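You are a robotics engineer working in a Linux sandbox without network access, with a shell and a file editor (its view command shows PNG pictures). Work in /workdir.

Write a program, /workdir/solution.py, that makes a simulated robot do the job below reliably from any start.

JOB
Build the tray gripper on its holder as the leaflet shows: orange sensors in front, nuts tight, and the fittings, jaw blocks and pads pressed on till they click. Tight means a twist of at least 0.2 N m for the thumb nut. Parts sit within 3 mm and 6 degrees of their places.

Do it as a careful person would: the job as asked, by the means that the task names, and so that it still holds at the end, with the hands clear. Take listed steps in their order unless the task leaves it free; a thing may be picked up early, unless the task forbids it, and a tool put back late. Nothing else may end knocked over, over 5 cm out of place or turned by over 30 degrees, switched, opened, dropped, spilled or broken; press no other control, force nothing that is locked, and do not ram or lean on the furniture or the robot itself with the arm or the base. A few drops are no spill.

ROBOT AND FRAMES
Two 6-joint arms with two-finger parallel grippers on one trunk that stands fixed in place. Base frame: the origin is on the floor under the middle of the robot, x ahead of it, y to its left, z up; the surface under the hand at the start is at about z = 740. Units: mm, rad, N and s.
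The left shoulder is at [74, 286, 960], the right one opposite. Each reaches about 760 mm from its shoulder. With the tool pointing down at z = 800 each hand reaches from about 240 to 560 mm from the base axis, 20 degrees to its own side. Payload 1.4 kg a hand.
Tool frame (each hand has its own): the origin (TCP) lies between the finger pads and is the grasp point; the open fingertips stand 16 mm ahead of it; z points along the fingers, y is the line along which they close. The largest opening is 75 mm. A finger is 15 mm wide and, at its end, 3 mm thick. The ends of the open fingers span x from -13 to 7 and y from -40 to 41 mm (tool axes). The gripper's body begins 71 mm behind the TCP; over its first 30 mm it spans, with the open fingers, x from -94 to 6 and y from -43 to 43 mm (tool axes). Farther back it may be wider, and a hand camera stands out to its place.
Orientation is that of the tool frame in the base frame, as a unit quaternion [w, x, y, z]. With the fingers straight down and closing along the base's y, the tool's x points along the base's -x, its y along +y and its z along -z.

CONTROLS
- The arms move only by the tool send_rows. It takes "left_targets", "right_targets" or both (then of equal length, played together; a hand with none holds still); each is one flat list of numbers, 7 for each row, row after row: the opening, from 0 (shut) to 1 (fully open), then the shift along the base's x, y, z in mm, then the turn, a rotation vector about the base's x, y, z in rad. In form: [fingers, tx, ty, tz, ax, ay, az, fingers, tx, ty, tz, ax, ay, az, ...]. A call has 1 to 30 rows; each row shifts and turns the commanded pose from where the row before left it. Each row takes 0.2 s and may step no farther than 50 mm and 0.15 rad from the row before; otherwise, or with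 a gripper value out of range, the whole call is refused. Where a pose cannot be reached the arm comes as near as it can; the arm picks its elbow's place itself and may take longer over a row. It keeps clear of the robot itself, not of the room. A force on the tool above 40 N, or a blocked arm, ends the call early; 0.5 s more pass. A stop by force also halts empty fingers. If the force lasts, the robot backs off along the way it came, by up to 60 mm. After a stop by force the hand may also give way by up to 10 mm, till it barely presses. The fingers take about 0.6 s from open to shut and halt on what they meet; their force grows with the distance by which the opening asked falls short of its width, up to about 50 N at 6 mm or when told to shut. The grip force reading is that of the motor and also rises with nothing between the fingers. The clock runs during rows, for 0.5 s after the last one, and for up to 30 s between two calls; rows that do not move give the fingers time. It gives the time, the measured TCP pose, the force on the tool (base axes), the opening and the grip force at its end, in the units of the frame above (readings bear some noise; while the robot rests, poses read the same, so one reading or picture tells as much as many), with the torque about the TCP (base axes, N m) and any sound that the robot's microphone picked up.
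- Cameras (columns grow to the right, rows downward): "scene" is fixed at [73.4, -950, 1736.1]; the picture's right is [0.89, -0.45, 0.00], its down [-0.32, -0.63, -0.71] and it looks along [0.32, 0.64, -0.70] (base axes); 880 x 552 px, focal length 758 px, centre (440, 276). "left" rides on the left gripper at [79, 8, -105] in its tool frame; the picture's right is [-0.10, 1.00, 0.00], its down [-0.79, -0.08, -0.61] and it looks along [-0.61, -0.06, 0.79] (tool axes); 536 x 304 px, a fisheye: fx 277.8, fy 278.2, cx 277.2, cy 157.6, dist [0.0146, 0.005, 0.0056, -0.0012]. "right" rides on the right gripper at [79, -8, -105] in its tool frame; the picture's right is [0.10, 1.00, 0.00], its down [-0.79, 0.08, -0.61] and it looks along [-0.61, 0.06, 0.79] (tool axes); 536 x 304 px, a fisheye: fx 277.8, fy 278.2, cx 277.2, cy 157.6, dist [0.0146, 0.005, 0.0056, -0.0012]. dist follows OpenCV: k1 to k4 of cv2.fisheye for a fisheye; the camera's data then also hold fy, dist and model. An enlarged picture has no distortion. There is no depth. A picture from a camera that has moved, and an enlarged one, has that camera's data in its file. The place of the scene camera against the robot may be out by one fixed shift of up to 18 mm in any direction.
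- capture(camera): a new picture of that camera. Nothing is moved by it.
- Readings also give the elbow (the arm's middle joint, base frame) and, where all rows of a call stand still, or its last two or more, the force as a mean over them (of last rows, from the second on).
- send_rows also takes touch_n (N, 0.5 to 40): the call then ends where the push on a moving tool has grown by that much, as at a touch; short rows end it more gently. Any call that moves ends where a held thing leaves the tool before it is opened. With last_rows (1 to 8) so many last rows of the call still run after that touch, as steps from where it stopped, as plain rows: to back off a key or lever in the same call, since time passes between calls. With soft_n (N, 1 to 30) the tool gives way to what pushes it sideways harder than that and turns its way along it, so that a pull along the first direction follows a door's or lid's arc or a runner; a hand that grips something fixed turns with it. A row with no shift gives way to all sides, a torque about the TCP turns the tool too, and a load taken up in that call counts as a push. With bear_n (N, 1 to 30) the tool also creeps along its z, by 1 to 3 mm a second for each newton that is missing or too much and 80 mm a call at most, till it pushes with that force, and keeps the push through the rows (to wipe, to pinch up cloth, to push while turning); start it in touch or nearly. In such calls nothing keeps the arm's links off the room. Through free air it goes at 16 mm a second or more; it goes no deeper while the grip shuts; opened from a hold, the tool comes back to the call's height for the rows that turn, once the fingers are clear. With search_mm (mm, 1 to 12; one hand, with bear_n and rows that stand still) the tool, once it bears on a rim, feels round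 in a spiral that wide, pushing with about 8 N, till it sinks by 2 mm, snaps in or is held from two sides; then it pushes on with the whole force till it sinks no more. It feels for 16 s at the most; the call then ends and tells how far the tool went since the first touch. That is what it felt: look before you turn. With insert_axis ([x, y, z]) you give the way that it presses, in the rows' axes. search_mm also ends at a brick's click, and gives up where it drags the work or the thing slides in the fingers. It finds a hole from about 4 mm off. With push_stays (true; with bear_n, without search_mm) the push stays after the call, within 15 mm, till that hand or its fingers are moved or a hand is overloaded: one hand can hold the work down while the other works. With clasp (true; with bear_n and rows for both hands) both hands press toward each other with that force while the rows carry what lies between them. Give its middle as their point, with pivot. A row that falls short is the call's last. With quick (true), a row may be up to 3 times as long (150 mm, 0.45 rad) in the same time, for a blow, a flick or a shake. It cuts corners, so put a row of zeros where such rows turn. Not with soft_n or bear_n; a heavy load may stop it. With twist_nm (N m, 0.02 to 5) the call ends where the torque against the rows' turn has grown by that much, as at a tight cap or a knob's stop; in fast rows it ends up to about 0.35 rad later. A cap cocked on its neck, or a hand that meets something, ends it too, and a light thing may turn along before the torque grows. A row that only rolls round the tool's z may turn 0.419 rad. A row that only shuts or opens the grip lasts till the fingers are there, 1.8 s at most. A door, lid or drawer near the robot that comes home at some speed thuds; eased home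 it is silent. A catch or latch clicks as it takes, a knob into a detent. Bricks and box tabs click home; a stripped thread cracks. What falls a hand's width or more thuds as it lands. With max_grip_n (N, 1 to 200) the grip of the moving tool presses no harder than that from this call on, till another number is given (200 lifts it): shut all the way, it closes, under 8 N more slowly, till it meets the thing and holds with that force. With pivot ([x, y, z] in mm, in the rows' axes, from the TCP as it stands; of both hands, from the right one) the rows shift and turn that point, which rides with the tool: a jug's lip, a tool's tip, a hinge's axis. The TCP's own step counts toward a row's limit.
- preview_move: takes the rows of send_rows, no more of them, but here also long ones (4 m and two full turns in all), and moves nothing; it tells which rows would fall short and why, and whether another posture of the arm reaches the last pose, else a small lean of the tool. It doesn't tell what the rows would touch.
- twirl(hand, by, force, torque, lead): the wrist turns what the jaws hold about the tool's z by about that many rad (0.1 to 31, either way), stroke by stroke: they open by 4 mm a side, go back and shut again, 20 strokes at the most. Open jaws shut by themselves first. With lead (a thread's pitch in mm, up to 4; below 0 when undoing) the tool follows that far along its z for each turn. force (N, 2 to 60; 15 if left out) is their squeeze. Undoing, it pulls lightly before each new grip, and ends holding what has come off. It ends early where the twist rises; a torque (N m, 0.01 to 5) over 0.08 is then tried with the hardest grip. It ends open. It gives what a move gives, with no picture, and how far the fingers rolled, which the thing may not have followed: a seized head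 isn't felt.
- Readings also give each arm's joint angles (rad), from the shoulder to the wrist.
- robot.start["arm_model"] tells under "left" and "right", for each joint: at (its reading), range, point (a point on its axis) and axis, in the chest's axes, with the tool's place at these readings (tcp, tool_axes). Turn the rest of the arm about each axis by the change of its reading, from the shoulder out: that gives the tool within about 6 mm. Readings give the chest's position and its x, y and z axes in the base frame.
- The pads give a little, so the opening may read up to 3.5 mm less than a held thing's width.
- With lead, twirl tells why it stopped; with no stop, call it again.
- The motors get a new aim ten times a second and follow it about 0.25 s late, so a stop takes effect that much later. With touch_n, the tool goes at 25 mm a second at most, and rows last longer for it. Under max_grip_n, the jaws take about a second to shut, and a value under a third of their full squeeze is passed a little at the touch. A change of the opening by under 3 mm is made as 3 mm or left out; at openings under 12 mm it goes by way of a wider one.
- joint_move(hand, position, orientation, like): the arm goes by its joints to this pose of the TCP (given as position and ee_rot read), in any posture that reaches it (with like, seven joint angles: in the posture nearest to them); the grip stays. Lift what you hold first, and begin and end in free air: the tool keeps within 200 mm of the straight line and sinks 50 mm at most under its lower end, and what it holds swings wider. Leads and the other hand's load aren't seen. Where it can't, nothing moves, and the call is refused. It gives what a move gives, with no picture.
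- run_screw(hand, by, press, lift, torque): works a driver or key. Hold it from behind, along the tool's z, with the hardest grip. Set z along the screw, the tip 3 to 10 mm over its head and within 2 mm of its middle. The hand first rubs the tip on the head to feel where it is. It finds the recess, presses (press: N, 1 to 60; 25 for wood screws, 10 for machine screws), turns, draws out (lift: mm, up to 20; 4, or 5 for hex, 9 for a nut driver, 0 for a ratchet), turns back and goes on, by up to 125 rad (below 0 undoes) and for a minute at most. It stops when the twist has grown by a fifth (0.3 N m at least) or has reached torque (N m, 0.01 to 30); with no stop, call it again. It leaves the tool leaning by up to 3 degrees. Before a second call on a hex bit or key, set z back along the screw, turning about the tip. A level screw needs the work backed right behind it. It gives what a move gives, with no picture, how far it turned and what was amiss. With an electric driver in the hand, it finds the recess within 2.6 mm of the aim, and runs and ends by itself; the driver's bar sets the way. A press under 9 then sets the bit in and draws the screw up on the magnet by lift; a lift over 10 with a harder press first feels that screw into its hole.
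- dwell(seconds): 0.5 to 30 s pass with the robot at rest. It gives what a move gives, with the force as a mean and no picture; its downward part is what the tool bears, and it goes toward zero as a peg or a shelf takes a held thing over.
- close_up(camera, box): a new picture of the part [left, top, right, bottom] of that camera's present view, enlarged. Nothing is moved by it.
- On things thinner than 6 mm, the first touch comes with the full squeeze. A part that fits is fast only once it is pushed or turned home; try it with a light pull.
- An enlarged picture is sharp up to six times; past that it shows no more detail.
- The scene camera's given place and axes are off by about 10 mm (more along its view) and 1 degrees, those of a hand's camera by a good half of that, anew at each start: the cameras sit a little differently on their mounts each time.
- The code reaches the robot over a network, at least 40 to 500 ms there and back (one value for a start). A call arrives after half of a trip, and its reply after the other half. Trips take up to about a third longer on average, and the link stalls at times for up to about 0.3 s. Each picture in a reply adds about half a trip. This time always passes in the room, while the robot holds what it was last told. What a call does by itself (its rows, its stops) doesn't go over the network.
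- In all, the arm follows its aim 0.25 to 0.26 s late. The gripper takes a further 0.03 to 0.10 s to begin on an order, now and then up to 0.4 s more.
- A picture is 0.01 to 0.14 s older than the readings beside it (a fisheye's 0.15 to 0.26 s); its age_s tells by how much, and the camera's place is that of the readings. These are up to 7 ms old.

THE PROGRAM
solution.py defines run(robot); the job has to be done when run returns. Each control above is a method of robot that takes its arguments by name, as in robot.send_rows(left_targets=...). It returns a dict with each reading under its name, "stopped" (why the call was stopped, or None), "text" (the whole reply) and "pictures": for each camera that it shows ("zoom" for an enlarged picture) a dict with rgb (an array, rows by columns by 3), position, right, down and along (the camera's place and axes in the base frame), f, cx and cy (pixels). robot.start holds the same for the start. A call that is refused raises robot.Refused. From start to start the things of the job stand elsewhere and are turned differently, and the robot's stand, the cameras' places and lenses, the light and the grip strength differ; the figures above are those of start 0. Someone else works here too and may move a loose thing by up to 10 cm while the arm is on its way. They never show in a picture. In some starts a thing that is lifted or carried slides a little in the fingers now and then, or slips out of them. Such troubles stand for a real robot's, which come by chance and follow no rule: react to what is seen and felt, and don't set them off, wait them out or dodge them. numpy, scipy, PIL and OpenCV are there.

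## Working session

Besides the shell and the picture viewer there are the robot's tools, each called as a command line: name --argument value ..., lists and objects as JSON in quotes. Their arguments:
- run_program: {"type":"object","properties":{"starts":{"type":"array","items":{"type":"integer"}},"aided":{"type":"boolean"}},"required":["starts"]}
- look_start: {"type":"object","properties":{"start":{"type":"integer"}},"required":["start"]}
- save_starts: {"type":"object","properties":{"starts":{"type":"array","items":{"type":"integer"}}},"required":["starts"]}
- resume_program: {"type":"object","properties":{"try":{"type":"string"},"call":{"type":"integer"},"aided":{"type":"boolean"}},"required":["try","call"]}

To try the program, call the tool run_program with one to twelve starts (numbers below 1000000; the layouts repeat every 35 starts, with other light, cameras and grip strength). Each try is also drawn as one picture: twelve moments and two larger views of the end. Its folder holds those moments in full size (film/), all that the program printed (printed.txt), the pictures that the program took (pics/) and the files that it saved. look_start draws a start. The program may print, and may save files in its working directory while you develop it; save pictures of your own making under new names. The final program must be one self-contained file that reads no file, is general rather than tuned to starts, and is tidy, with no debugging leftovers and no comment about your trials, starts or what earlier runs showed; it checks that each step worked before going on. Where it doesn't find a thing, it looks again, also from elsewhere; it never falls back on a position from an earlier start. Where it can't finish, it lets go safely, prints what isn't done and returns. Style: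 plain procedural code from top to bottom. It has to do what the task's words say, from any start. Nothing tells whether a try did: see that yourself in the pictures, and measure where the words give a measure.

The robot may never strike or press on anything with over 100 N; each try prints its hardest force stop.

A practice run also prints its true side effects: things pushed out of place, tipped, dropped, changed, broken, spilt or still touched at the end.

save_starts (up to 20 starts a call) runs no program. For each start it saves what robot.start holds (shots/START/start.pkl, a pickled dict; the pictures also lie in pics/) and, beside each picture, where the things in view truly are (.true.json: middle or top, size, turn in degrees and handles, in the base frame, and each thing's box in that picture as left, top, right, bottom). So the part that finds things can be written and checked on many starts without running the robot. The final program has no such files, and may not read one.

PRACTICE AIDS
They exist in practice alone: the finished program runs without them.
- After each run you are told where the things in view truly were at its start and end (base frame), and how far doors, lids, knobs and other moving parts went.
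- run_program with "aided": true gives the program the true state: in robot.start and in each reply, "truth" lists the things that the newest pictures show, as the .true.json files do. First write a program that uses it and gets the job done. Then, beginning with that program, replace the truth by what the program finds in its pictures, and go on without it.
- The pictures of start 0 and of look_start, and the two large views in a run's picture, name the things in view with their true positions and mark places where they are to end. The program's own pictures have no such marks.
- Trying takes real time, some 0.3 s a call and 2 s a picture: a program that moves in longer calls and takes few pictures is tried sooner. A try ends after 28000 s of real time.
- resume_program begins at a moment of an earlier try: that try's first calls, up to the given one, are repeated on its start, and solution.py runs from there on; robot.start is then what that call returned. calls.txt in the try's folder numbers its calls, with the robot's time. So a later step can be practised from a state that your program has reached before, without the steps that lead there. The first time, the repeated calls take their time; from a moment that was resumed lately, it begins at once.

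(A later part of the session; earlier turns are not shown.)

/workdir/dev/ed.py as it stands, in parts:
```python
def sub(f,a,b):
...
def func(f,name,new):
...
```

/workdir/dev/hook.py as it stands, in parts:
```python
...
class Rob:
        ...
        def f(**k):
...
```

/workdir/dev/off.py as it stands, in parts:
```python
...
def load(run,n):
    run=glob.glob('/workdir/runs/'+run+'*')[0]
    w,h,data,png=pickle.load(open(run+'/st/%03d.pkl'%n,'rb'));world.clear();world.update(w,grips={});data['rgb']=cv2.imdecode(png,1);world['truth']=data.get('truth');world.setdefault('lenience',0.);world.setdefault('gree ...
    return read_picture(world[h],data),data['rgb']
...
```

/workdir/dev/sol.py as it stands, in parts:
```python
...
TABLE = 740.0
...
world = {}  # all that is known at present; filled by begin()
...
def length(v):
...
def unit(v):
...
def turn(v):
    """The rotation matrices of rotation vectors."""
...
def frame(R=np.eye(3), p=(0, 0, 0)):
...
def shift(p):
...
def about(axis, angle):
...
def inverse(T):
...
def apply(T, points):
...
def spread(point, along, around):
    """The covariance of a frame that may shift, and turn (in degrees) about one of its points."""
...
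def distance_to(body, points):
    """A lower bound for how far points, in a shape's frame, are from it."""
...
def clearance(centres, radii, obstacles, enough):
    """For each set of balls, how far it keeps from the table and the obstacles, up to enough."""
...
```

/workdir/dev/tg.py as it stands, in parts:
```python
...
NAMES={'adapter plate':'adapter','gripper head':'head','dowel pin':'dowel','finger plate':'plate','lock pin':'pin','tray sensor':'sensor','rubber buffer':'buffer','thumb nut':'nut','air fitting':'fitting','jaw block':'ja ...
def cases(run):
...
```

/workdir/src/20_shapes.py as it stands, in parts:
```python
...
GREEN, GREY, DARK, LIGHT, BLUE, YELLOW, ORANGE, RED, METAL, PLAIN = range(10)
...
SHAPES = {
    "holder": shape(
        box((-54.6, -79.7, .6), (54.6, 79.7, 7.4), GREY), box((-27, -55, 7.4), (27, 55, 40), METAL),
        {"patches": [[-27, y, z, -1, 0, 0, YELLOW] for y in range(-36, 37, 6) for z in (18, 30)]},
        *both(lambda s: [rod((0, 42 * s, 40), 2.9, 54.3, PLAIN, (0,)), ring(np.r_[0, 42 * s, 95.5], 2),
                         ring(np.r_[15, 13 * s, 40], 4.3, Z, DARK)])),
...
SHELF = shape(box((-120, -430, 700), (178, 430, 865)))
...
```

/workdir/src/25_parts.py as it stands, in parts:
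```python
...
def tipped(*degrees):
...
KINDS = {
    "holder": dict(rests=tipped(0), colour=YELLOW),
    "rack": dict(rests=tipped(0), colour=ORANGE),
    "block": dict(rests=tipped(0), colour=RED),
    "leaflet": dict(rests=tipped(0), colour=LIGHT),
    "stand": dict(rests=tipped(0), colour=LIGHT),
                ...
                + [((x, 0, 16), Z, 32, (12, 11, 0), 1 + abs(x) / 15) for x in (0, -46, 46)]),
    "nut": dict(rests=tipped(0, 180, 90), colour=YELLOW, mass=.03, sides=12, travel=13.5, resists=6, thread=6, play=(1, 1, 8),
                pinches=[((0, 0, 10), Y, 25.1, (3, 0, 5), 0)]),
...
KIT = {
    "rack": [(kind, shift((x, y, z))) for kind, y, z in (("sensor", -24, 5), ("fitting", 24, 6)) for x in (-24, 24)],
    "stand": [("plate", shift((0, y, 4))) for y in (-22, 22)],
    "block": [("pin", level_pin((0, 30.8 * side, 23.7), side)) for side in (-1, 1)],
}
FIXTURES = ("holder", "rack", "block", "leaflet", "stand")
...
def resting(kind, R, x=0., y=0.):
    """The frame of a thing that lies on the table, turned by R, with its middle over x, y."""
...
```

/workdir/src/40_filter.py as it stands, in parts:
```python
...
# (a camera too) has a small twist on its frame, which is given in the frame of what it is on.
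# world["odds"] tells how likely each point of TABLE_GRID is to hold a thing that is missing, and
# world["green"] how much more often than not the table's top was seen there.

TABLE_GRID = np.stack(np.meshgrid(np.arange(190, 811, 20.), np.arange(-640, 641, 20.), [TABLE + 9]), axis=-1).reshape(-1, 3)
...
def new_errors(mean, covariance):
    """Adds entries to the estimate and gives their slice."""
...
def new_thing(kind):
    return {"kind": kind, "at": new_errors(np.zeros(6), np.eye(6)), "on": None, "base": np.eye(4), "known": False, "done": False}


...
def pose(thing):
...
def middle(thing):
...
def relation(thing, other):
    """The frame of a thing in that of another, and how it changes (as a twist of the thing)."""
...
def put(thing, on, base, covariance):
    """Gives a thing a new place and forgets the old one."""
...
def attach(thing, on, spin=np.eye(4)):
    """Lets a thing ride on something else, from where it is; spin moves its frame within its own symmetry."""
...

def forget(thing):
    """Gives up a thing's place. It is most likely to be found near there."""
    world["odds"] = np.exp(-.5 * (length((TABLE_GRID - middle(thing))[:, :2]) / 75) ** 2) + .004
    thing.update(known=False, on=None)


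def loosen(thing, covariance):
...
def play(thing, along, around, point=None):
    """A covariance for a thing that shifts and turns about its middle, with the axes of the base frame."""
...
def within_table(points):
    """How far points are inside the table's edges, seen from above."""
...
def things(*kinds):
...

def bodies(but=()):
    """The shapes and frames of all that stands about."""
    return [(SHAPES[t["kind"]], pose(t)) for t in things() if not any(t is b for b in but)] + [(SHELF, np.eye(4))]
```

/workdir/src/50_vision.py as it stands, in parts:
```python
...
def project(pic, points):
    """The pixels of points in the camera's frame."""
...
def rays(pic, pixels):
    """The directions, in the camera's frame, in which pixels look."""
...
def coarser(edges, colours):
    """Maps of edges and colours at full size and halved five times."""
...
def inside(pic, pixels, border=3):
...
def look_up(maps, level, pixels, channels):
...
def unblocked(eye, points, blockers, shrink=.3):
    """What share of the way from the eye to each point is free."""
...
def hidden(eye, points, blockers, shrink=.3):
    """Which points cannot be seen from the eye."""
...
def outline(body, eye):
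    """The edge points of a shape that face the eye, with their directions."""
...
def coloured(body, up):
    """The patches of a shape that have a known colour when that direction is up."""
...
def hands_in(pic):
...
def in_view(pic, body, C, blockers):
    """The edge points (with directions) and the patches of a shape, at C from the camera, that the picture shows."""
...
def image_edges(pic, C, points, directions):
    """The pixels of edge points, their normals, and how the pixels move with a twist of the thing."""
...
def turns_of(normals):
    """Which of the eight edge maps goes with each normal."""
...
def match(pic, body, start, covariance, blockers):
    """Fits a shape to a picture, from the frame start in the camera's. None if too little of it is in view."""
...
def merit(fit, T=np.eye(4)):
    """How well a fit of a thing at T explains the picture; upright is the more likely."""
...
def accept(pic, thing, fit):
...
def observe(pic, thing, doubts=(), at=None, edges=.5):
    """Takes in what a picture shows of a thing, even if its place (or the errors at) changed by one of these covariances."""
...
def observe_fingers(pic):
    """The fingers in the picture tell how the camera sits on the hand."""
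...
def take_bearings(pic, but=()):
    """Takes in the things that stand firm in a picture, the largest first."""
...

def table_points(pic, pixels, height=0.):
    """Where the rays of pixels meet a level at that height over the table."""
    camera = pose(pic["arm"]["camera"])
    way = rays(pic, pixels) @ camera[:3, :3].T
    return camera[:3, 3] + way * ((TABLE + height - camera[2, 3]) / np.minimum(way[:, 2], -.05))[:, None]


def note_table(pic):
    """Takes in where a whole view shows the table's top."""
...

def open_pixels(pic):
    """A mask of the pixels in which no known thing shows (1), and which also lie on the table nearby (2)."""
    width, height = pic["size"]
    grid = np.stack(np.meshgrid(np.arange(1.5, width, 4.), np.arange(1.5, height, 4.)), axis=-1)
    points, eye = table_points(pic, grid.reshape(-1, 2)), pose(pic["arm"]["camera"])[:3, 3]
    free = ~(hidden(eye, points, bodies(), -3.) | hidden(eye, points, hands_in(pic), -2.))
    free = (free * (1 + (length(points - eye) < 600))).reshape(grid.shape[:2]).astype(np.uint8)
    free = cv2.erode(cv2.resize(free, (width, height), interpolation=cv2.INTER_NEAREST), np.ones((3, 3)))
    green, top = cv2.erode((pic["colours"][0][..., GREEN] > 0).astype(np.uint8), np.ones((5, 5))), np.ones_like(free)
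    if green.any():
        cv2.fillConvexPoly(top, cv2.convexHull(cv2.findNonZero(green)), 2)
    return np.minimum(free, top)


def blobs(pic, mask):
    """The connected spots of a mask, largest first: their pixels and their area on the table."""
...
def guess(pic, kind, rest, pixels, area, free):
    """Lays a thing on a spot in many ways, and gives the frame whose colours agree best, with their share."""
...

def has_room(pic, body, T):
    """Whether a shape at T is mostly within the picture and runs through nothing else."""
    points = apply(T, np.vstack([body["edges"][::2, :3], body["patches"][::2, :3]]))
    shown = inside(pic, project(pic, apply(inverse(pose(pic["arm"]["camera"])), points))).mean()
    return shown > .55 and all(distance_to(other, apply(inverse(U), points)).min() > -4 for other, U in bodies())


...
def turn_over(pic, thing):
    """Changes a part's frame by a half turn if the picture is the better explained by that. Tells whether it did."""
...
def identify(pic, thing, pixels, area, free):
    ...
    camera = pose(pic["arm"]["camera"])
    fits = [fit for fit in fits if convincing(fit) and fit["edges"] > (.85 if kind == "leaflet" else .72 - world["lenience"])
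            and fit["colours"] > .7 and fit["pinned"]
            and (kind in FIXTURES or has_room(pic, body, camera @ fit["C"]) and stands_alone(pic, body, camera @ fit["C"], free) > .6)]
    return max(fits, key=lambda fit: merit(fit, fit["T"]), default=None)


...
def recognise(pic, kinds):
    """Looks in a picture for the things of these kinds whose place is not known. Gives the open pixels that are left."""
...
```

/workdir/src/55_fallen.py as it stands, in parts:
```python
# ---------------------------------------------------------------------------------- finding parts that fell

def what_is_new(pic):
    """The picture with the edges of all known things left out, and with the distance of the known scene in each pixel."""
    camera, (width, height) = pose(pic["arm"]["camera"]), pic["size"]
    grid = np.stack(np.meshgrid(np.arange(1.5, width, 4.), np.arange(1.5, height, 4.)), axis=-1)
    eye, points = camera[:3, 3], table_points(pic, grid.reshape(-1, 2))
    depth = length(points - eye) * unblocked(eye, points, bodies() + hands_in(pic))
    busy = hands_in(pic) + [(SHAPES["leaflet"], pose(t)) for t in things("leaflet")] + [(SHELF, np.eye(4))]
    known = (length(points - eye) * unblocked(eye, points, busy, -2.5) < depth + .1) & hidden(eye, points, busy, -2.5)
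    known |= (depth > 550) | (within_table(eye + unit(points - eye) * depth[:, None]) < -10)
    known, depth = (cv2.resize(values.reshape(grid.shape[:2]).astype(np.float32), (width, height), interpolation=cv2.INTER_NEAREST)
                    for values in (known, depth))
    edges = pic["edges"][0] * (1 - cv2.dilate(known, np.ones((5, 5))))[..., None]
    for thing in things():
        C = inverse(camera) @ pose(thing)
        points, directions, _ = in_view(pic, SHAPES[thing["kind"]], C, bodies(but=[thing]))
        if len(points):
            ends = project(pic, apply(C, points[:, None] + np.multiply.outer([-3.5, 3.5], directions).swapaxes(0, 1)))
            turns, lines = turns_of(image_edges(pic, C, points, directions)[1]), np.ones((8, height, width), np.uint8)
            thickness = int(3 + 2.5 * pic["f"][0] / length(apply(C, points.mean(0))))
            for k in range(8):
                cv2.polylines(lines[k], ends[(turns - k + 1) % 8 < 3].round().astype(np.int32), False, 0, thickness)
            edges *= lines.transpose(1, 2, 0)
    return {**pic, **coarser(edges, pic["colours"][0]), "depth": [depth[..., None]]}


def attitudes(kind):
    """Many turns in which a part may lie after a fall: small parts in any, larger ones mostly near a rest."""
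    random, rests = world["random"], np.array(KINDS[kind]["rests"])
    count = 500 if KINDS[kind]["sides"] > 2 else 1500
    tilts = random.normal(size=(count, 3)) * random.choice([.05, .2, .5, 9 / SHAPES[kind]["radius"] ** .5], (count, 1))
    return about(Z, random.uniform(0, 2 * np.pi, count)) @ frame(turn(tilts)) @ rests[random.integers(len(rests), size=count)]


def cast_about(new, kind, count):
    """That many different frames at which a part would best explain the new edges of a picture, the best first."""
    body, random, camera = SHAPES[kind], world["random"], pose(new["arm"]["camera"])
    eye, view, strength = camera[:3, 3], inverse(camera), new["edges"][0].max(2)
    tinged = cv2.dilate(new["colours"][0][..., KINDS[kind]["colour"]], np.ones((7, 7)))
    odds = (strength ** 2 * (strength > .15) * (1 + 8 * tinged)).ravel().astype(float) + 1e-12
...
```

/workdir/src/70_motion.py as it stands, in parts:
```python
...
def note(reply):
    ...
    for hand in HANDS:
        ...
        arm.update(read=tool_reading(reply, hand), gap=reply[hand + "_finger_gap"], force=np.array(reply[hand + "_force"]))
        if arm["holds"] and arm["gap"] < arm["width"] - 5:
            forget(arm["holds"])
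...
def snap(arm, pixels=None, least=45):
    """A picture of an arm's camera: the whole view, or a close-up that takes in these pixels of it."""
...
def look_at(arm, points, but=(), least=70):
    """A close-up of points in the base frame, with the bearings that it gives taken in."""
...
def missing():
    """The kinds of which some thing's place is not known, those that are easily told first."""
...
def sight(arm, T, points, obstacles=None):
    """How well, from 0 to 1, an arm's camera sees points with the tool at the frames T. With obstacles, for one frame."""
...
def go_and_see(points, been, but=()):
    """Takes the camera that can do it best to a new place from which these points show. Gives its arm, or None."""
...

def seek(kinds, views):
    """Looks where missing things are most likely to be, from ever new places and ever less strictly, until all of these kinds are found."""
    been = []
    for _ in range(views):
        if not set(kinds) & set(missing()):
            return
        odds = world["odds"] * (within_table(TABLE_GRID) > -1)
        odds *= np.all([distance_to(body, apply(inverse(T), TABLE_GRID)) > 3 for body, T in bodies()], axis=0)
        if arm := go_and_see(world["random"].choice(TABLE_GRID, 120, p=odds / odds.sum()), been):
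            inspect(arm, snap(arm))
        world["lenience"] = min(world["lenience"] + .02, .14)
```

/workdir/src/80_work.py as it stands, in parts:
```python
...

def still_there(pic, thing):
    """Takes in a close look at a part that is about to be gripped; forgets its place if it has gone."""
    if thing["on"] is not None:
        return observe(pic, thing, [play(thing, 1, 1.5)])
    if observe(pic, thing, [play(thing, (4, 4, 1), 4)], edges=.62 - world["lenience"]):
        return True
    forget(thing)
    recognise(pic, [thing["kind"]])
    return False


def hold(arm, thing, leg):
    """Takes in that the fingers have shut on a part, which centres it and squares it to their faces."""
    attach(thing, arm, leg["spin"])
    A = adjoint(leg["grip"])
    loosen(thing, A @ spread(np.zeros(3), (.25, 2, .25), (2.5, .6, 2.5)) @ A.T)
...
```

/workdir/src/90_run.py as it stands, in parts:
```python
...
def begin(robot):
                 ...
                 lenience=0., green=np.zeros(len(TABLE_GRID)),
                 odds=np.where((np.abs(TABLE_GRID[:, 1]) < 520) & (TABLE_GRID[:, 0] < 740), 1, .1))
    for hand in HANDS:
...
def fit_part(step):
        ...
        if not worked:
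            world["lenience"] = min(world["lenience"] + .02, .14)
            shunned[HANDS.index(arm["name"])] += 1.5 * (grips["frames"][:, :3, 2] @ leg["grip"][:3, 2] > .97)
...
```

```bash
cd /workdir
python3 - <<'E'
import sys
sys.path.insert(0,'dev')
from ed import *
open('src/55_fallen.py','w').write('''# ---------------------------------------------------------------------------------- finding parts that fell

def what_is_new(pic):
    """The picture without the edges of all that is known, and with the distance of the known scene in each pixel."""
    camera, (width, height) = pose(pic["arm"]["camera"]), pic["size"]
    eye, points = camera[:3, 3], table_points(pic, pixel_grid(pic))
    busy = hands_in(pic) + [(SHAPES["leaflet"], pose(t)) for t in things("leaflet")] + [(SHELF, np.eye(4))]
    share = unblocked(eye, points, bodies() + hands_in(pic))
    known = unblocked(eye, points, busy, -2.5) < np.minimum(share + 1e-3, 1)
    depth = share * length(points - eye)
    known |= (depth > 550) | (within_table(eye + share[:, None] * (points - eye)) < -10)
    edges = pic["edges"][0] * (1 - cv2.dilate(full_size(pic, known), np.ones((5, 5))))[..., None]
    for thing in things():
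        C = inverse(camera) @ pose(thing)
        points, directions, _ = in_view(pic, SHAPES[thing["kind"]], C, bodies(but=[thing]))
        if len(points):
            strokes = project(pic, apply(C, np.stack([points - 3.5 * directions, points + 3.5 * directions], axis=1)))
            turns, kept = turns_of(image_edges(pic, C, points, directions)[1]), np.ones((8, height, width), np.uint8)
            thickness = int(3 + 2.5 * pic["f"][0] / length(apply(C, points.mean(0))))
            for k in range(8):
                cv2.polylines(kept[k], strokes[(turns - k + 1) % 8 < 3].round().astype(np.int32), False, 0, thickness)
            edges *= kept.transpose(1, 2, 0)
    return {**pic, **coarser(edges, pic["colours"][0]), "depth": [full_size(pic, depth)[..., None]]}


def attitudes(kind):
    """Many turns in which a part may lie after a fall, most of them near a way in which it can rest."""
    random, rests = world["random"], np.array(KINDS[kind]["rests"])
    count = 500 if KINDS[kind]["sides"] > 2 else 1500
    tilts = frame(turn(random.normal(size=(count, 3)) * random.choice([.05, .2, .5, 1.5], (count, 1))))
    return about(Z, random.uniform(0, 2 * np.pi, count)) @ tilts @ rests[random.integers(len(rests), size=count)]


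def lay_on_edges(new, kind, attitude, ways, floors, turns):
    """Lays a part, turned like that, so that its outline runs through an edge pixel, for each of these pixels (its ray,
    the point of the known scene behind it and its edge's turn). Gives the best score, with its frame."""
    body, random, camera = SHAPES[kind], world["random"], pose(new["arm"]["camera"])
    eye, T = camera[:3, 3], resting(kind, attitude, *floors[:, :2].mean(0))
    points, directions = outline(body, apply(inverse(T), eye))
    keep, patches = random.permutation(len(points))[:60], coloured(body, T[2, :3])
    patches = random.permutation(patches[(unit(apply(inverse(T), eye) - patches[:, :3]) * patches[:, 3:6]).sum(1) > .2])[:25]
    wanted = turns_of(image_edges(new, inverse(camera) @ T, points[keep], directions[keep])[1])
    every = apply(T, np.vstack([points[keep], patches[:, :3]]))
    chosen = every[((wanted == turns[:, None]) + random.random((len(turns), len(keep)))).argmax(1)]
    heights = chosen[:, 2] + (floors[:, 2] - TABLE) * (random.random(len(turns)) < .7)
    moves = eye + ways * ((heights - eye[2]) / np.minimum(ways[:, 2], -.05))[:, None] - chosen
    seen = apply(inverse(camera), every + moves[:, None])
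    pixels, n = project(new, seen), len(keep)
    shown = inside(new, pixels) & (length(seen) < look_up(new["depth"], 0, pixels, 0) + 3)
    level = int(np.clip(np.log2(.08 * body["radius"] * new["f"][0] / length(seen[:, 0]).mean()), 0, 4))
    edges = np.where(shown[:, :n], look_up(new["edges"], level, pixels[:, :n], wanted), .15)
    colours = np.where(shown[:, n:], look_up(new["colours"], max(level - 1, 0), pixels[:, n:], patches[:, 6].astype(int)), .4)
    scores = edges.mean(1) + .4 * (colours.sum(1) + 1) / (len(patches) + 2)
    return scores.max(), shift(moves[scores.argmax()]) @ T


def cast_about(new, kind):
    """Different frames at which a part would explain the new edges of a picture."""
    body, random, camera = SHAPES[kind], world["random"], pose(new["arm"]["camera"])
    strength, tinged = new["edges"][0].max(2), cv2.dilate(new["colours"][0][..., KINDS[kind]["colour"]], np.ones((7, 7)))
    odds = (strength ** 2 * (strength > .15) * (1 + 8 * tinged)).ravel().astype(float) + 1e-12
    rows, columns = np.unravel_index(random.choice(len(odds), 4000, p=odds / odds.sum()), strength.shape)
    ways = rays(new, np.c_[columns, rows]) @ camera[:3, :3].T
    floors, turns = camera[:3, 3] + ways * new["depth"][0][rows, columns], new["edges"][0][rows, columns].argmax(1)
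    guesses, found = [], []
    for attitude in attitudes(kind):
        near = random.choice(np.argsort(length(floors - random.choice(floors)))[:random.integers(200, 4000)], 200)
        guesses.append(lay_on_edges(new, kind, attitude, ways[near], floors[near], turns[near]))
    for _, T in sorted(guesses, key=lambda guess: -guess[0]):
        if len(found) < 24 and all(length(apply(T - U, body["middle"])) > .3 * body["radius"] or T[:3, 2] @ U[:3, 2] < .96 for U in found):
            found.append(T)
    return found


def room_for(kind, T, obstacles):
    """How far each point of the surface of a part at T keeps from the table and the obstacles, and how high up the part it is."""
    points = np.vstack([SHAPES[kind]["edges"][:, :3], SHAPES[kind]["patches"][:, :3]])
    return clearance(apply(T, points)[..., None, :], 0., obstacles, 20), points[:, 2]


def support(kind, fit, sight):
    """Adds to a fit the frame near it, along the line of sight, at which the part touches something or sticks
    in a fixture's hole, and how far off that is."""
    for fixture in things(*KIT):
        for home in (pose(fixture) @ T for part, T in KIT[fixture["kind"]] if part == kind):
            tip = inverse(home) @ fit["T"]
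            if -3 < tip[2, 3] < KINDS[kind]["travel"] - 1.5 and length(tip[:2, 3]) < (12 if kind == "plate" else 5) and tip[2, 2] > .9:
                return fit.update(on=fixture, off=0.)
    slides = np.arange(-12., 12.5)
    frames = shift(np.outer(slides, sight)) @ fit["T"]
    firm, every = (room_for(kind, frames, obstacles)[0].min(1) for obstacles in (bodies(but=loose_things()), bodies()))
    off = np.abs(slides) + 3 * (np.maximum(-firm - .5, 0) + np.maximum(every - .5, 0))
    fit.update(on=None, off=off.min(), T=frames[off.argmin()])


def fallen_fits(pic, kind, starts):
    """Fits of a part that may lie anyhow in a picture, at these frames or at others, the best first."""
    body, new, camera = SHAPES[kind], what_is_new(pic), pose(pic["arm"]["camera"])
    homes = [pose(fixture) @ T @ shift(share * KINDS[kind]["travel"] * Z)
             for fixture in things(*KIT) for part, T in KIT[fixture["kind"]] if part == kind for share in (0, .6)]
    fits = []
    for T in starts + homes + cast_about(new, kind):
        fit = match(new, body, inverse(camera) @ T, spread(body["middle"], .15 * body["radius"], 10), bodies())
        if fit and fit["edges"] > .4 and (fit := match(new, body, fit["C"], spread(body["middle"], .04 * body["radius"], 3), bodies())):
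            pixels, normals, _ = image_edges(pic, fit["C"], *in_view(pic, body, fit["C"], bodies())[:2])
            fit.update(T=camera @ fit["C"], new=(look_up(new["edges"], 1, pixels, turns_of(normals)) > .25).sum() / (len(pixels) + 1))
            support(kind, fit, unit(apply(fit["T"], body["middle"]) - camera[:3, 3]))
            fits.append(fit)
    fits = [f for f in fits if f["count"] > 20 and min(f["edges"], f["colours"] + .2, f["new"] + .1) > .6 and f["off"] < 25]
    return sorted(fits, key=lambda fit: .3 * fit["off"] / fit["scale"] - merit(fit) - 20 * fit["new"])


def find_fallen(pic, thing, starts):
    """Looks in a close-up for a part that may lie anyhow, and takes in its place. Tells whether it is there."""
    kind = thing["kind"]
    for fit in fallen_fits(pic, kind, starts):
        edges, new = fit["edges"] + world["lenience"], fit["new"] + world["lenience"]
        if (min(edges, new) > .72 and fit["count"] * (edges - .62) > 8 and fit["off"] < 8 + 6 * fit["scale"]
                and (fit["colours"] > .7 or fit["count"] * (edges - .75) > 14)):
            put(thing, None, fit["T"], np.eye(6))
            put(thing, None, fit["T"], play(thing, (10, 10, 3 if fit["on"] else 1), 12))
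            accept(pic, thing, fit)
            attach(thing, fit["on"])
            turn_over(pic, thing)
            for other in loose_things():
                if other is not thing and room_for(kind, pose(thing), [(SHAPES[other["kind"]], pose(other))])[0].min() < -5:
                    forget(other)
            return True
    return False


''')
sub('55_fallen.py','''    """How far each point of the surface of a part at T keeps from the table and the obstacles, and how high up the part it is."""
    points = np.vstack([SHAPES[kind]["edges"][:, :3], SHAPES[kind]["patches"][:, :3]])
    return clearance(apply(T, points)[..., None, :], 0., obstacles, 20), points[:, 2]
''','''    """How far a part at the frames T keeps from the table and the obstacles."""
    return clearance(apply(T, np.vstack([SHAPES[kind]["edges"][:, :3], SHAPES[kind]["patches"][:, :3]])), 0., obstacles, 20)
''')
sub('55_fallen.py','room_for(kind, frames, obstacles)[0].min(1)','room_for(kind, frames, obstacles)')
sub('55_fallen.py','pose(other))])[0].min() < -5','pose(other))]) < -5')
func('50_vision.py','open_pixels','''
def pixel_grid(pic):
    """Every fourth pixel of every fourth row."""
    return np.stack(np.meshgrid(*(np.arange(1.5, size, 4.) for size in pic["size"])), axis=-1).reshape(-1, 2)


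def full_size(pic, values):
    """A map of all pixels from the values at pixel_grid."""
    values = values.reshape(-1, len(np.arange(1.5, pic["size"][0], 4.))).astype(np.float32)
    return cv2.resize(values, tuple(map(int, pic["size"])), interpolation=cv2.INTER_NEAREST)


def open_pixels(pic):
    """A mask of the pixels in which no known thing shows (1), and which also lie on the table nearby (2)."""
    points, eye = table_points(pic, pixel_grid(pic)), pose(pic["arm"]["camera"])[:3, 3]
    free = ~(hidden(eye, points, bodies(), -3.) | hidden(eye, points, hands_in(pic), -2.))
    free = cv2.erode(full_size(pic, free * (1 + (length(points - eye) < 600))), np.ones((3, 3))).astype(np.uint8)
    green, top = cv2.erode((pic["colours"][0][..., GREEN] > 0).astype(np.uint8), np.ones((5, 5))), np.ones_like(free)
    if green.any():
        cv2.fillConvexPoly(top, cv2.convexHull(cv2.findNonZero(green)), 2)
    return np.minimum(free, top)
''')
func('50_vision.py','has_room','''
def has_room(pic, kind, T):
    """Whether a part at T is mostly within the picture and runs through nothing else."""
    points = apply(inverse(pose(pic["arm"]["camera"])) @ T, SHAPES[kind]["edges"][:, :3])
    return inside(pic, project(pic, points)).mean() > .55 and room_for(kind, T, bodies()) > -4
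''')
sub('50_vision.py','has_room(pic, body, camera','has_room(pic, kind, camera')
sub('50_vision.py','(.85 if kind == "leaflet" else .72 - world["lenience"])','(.85 if kind == "leaflet" else .72 - world["lenience"] / 2)')
sub('50_vision.py','''def table_points(pic''','''def forget_the_gone(pic):
    """Gives up the places of loose parts where the picture shows the bare table instead."""
    for thing in loose_things():
        C = relation(thing, pic["arm"]["camera"])[0]
        patches = in_view(pic, SHAPES[thing["kind"]], C, bodies(but=[thing]))[2]
        green = look_up(pic["colours"], 0, project(pic, apply(C, patches[:, :3])), GREEN)
        if thing.get("seen") != world["pictures"] and length(C[:3, 3]) < 400 and green.sum() > 2 + .45 * len(green):
            forget(thing)


def table_points(pic''')
sub('40_filter.py','''def bodies(but=()):''','''def loose_things():
    return [t for t in things() if t["on"] is None and t["kind"] not in FIXTURES]


def bodies(but=()):''')
func('40_filter.py','forget','''
def forget(thing):
    """Gives up a thing's place. It is most likely to be found near there."""
    thing.update(last=middle(thing), known=False, on=None, misses=0)
    world["unseen"] = np.ones(len(TABLE_GRID))
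''')
sub('40_filter.py','''# world["odds"] tells how likely each point of TABLE_GRID is to hold a thing that is missing, and
# world["green"] how much more often than not the table's top was seen there.''','''# world["unseen"] tells how easily a missing thing could have been overlooked at each point of
# TABLE_GRID, and world["green"] how much more often than not the table's top was seen there.''')
sub('40_filter.py','''    return {"kind": kind, "at": new_errors(np.zeros(6), np.eye(6)), "on": None, "base": np.eye(4), "known": False, "done": False}''',
'''    return {"kind": kind, "at": new_errors(np.zeros(6), np.eye(6)), "on": None, "base": np.eye(4),
            "known": False, "done": False, "last": None, "misses": 0}''')
sub('90_run.py','''odds=np.where(''','''unseen=np.where(''')
func('70_motion.py','inspect','''
def lookout_points():
    """The points of TABLE_GRID, lifted out of the fixtures."""
    covered = np.any([distance_to(body, apply(inverse(T), TABLE_GRID)) < 2 for body, T in bodies()], axis=0)
    return TABLE_GRID + 24 * covered[:, None] * Z


def inspect(arm, pic):
    """Recognises the fixtures in a whole view, and loose parts in close-ups of the spots that are left."""
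    observe_fingers(pic)
    if take_bearings(pic):
        forget_the_gone(pic)
    free = recognise(pic, [kind for kind in missing() if kind in FIXTURES])
    note_table(pic)
    eye = pose(arm["camera"])[:3, 3]
    world["unseen"] *= 1 - .8 * sight(arm, pose(arm), lookout_points(), bodies())
    for pixels, _ in blobs(pic, (free > 1) & (pic["colours"][0][..., GREEN] == 0))[:14]:
        distance = length(table_points(pic, pixels).mean(0) - eye)
        if not missing() or distance > 480 or (free[tuple(pixels.astype(int).T[::-1])] > 0).mean() < .4:
            continue
        close = snap(arm, pixels, int(np.clip(18000 / distance, 45, 70)))
        take_bearings(close)
        recognise(close, missing())
        free = open_pixels(pic)


def inspect_for(arm, pic, thing):
    """Takes close-ups of the places in a whole view at which a fallen part may lie."""
    body, tried = SHAPES[thing["kind"]], []
    for fit in fallen_fits(pic, thing["kind"], []):
        place = apply(fit["T"], body["middle"])
        if len(tried) < 4 and all(length(place - other) > 30 for other in tried):
            tried.append(place)
            if find_fallen(look_at(arm, apply(fit["T"], body["corners"]), least=55), thing, [fit["T"]]):
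                return
''')
func('70_motion.py','seek','''
def seek(kinds, views):
    """Looks where missing things are most likely to be, from ever new places and ever less strictly, until all of these kinds are found."""
    been = []
    for _ in range(views):
        lost = [t for t in world["things"] if t["kind"] in kinds and not t["known"]]
        if not lost:
            return
        points = lookout_points()
        odds = sum(.05 if t["last"] is None else .004 + np.exp(-.5 * (length((points - t["last"])[:, :2]) / 75) ** 2) for t in lost)
        odds = odds * world["unseen"] * (within_table(points) > -1)
        if arm := go_and_see(world["random"].choice(points, 120, p=odds / odds.sum()), been):
            pic = snap(arm)
            inspect(arm, pic)
            for thing in lost:
                if not thing["known"] and thing["kind"] not in FIXTURES:
                    inspect_for(arm, pic, thing)
        world["lenience"] = min(world["lenience"] + .015, .1)
''')
sub('70_motion.py','arm["gap"] < arm["width"] - 5:','arm["gap"] < max(arm["width"] - 5, 1):')
sub('90_run.py','min(world["lenience"] + .02, .14)','min(world["lenience"] + .015, .1)')
func('80_work.py','still_there','''
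def still_there(pic, thing):
    """Takes in a close look at a part that is about to be gripped; looks for it anew if it is not as thought."""
    doubts = [play(thing, (4, 4, 1), 4)] if thing["on"] is None else [play(thing, 1, 1.5)]
    if observe(pic, thing, doubts + [play(thing, 3, 10)] * (thing["last"] is not None), edges=.62 if thing["on"] is None else .5):
        return True
    thing["misses"] += 1
    if thing["on"] is None or thing["misses"] > 2:
        before = pose(thing)
        forget(thing)
        recognise(pic, [thing["kind"]])
        if not thing["known"]:
            find_fallen(pic, thing, [before])
    return False
''')
sub('80_work.py','edges=.62 if thing["on"] is None else .5)','edges=.5 if thing["on"] else .62 - world["lenience"])')
sub('25_parts.py','"nut": dict(rests=tipped(0, 180, 90)','"nut": dict(rests=tipped(0, 180, 90, 46)')
sub('/workdir/dev/off.py',"world.setdefault('lenience',0.)","world.setdefault('lenience',0.);world.setdefault('unseen',np.ones(len(TABLE_GRID)));[(t.setdefault('last',None),t.setdefault('misses',0)) for t in world['things']]")
E
python3 build.py; cd dev; cat > th.py <<'E'
# offline test of find_fallen on the zoom seek pictures of drop runs: python3 th.py RUN...
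from tg import *
for run in sys.argv[1:]:
    out='';lastkind=None;cnt=0
    for n,kind,m in cases(run):
        pic,rgb=load(run,n)
        if kind not in missing() or 'dist' in pic: continue
        cnt=cnt+1 if kind==lastkind else 0
        if cnt>8: continue
        C=[np.array(t['centre']) for t in world['truth'] or [] if NAMES.get(t['name'])==kind]+([m] if m is not None else [])
        C=[c for c in C if all(length(middle(o)-c)>15 for o in things(kind))]
        observe_fingers(pic);take_bearings(pic);t=next(t for t in world['things'] if t['kind']==kind and not t['known'])
        vis=any(inside(pic,project(pic,apply(inverse(pose(pic['arm']['camera'])),c))) and not hidden(pose(pic['arm']['camera'])[:3,3],c[None],hands_in(pic))[0] for c in C)
        ok=find_fallen(pic,t,[])
        if kind!=lastkind: print(out,flush=True);out=f'{run} {kind}:';lastkind=kind
        out+=f' {n}'+(f"[{min([length(middle(t)-c) for c in C],default=-1):.0f}{' on '+t['on']['kind'] if t['on'] else ''} r{room_for(kind,pose(t),bodies([t])):.0f}]" if ok else '(MISS)' if vis else '-')
    print(out)
E
export OMP_NUM_THREADS=1; (timeout 570 python3 th.py 021_start0 021_start1 021_start8 > /tmp/tg0.txt 2>&1 &  timeout 570 python3 th.py 021_start7 > /tmp/tg1.txt 2>&1; wait); cut -c1-200 /tmp/tg0.txt /tmp/tg1.txt
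```

```text
2325 lines

021_start0 dowel: 20[1 r1] 32[1 r0]
021_start0 adapter: 52[1 r1]
021_start0 head: 68[0 r-0]
021_start0 nut: 84- 85[1 r1] 98- 101- 104- 108-
021_start0 fitting: 115[1 r0] 117[1 r-1] 119[1 r0] 121[2 r1] 123- 124[0 r-0] 136[1 r1]
021_start0 jaw: 152[1 r-1] 166[1 r-1]
021_start0 buffer: 177[1 r-0] 189[0 r0]
021_start0 sensor: 210[1 r1] 222(MISS) 223[0 r1] 225[79 r-0] 227- 228[0 r-0]
021_start0 plate: 257- 259- 262- 264- 266- 268-
021_start0 pin: 277[1 r-1] 287[1 r-1]
021_start0 pad: 301[1 r-1]

021_start1 dowel: 33[1 r1] 45[1 r1]
021_start1 adapter: 61[1 r0]
021_start1 head: 73[1 r0] 78[4 r0] 80[3 r1] 82[4 r1] 83[4 r0] 85[4 r0] 87[4 r0] 88[4 r0] 89[4 r0]

021_start8 dowel: 47[1 r1] 59- 60- 61- 63- 65[2 r0]
021_start8 adapter: 81[11 r-0] 82- 83- 84- 85- 86- 87- 88- 90[11 r-1]

021_start7 dowel: 30[1 r1] 39[1 r-0]
021_start7 adapter: 44[0 r-0]
021_start7 head: 56[1 r1]
021_start7 nut: 72[-1 r0] 74[-1 r-1] 76[-1 r1] 78[-1 r0] 80[-1 r0] 81- 83[-1 r-0] 85- 86-
021_start7 fitting: 119[-1 r1] 121[-1 r1] 123- 124- 126[-1 r0] 129[-1 r0] 139- 141[-1 r-0] 143-
021_start7 jaw: 167[1 r-1] 179[1 r-1] 180- 182[1 r-1] 184[1 r-1]
021_start7 buffer: 196[1 r-0] 208[1 r1]
021_start7 sensor: 229- 230[1 r-1] 231- 232- 234[0 r-1] 236[0 r-0] 248[0 r0] 256[0 r1]
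021_start7 plate: 277(MISS) 278- 279[16 on stand r-12] 281[17 on stand r-12] 283[19 on stand r-12] 285- 287- 288- 290-
021_start7 pin: 308- 309[20 on block r-8] 310- 312[24 r-0] 314[23 on block r-6] 316[23 on block r-6] 318- 319[21 on block r-8] 320-
021_start7 pad: 364(MISS) 365- 367(MISS) 369- 370- 371- 372[106 r-1] 374- 376[0 r-0]
```

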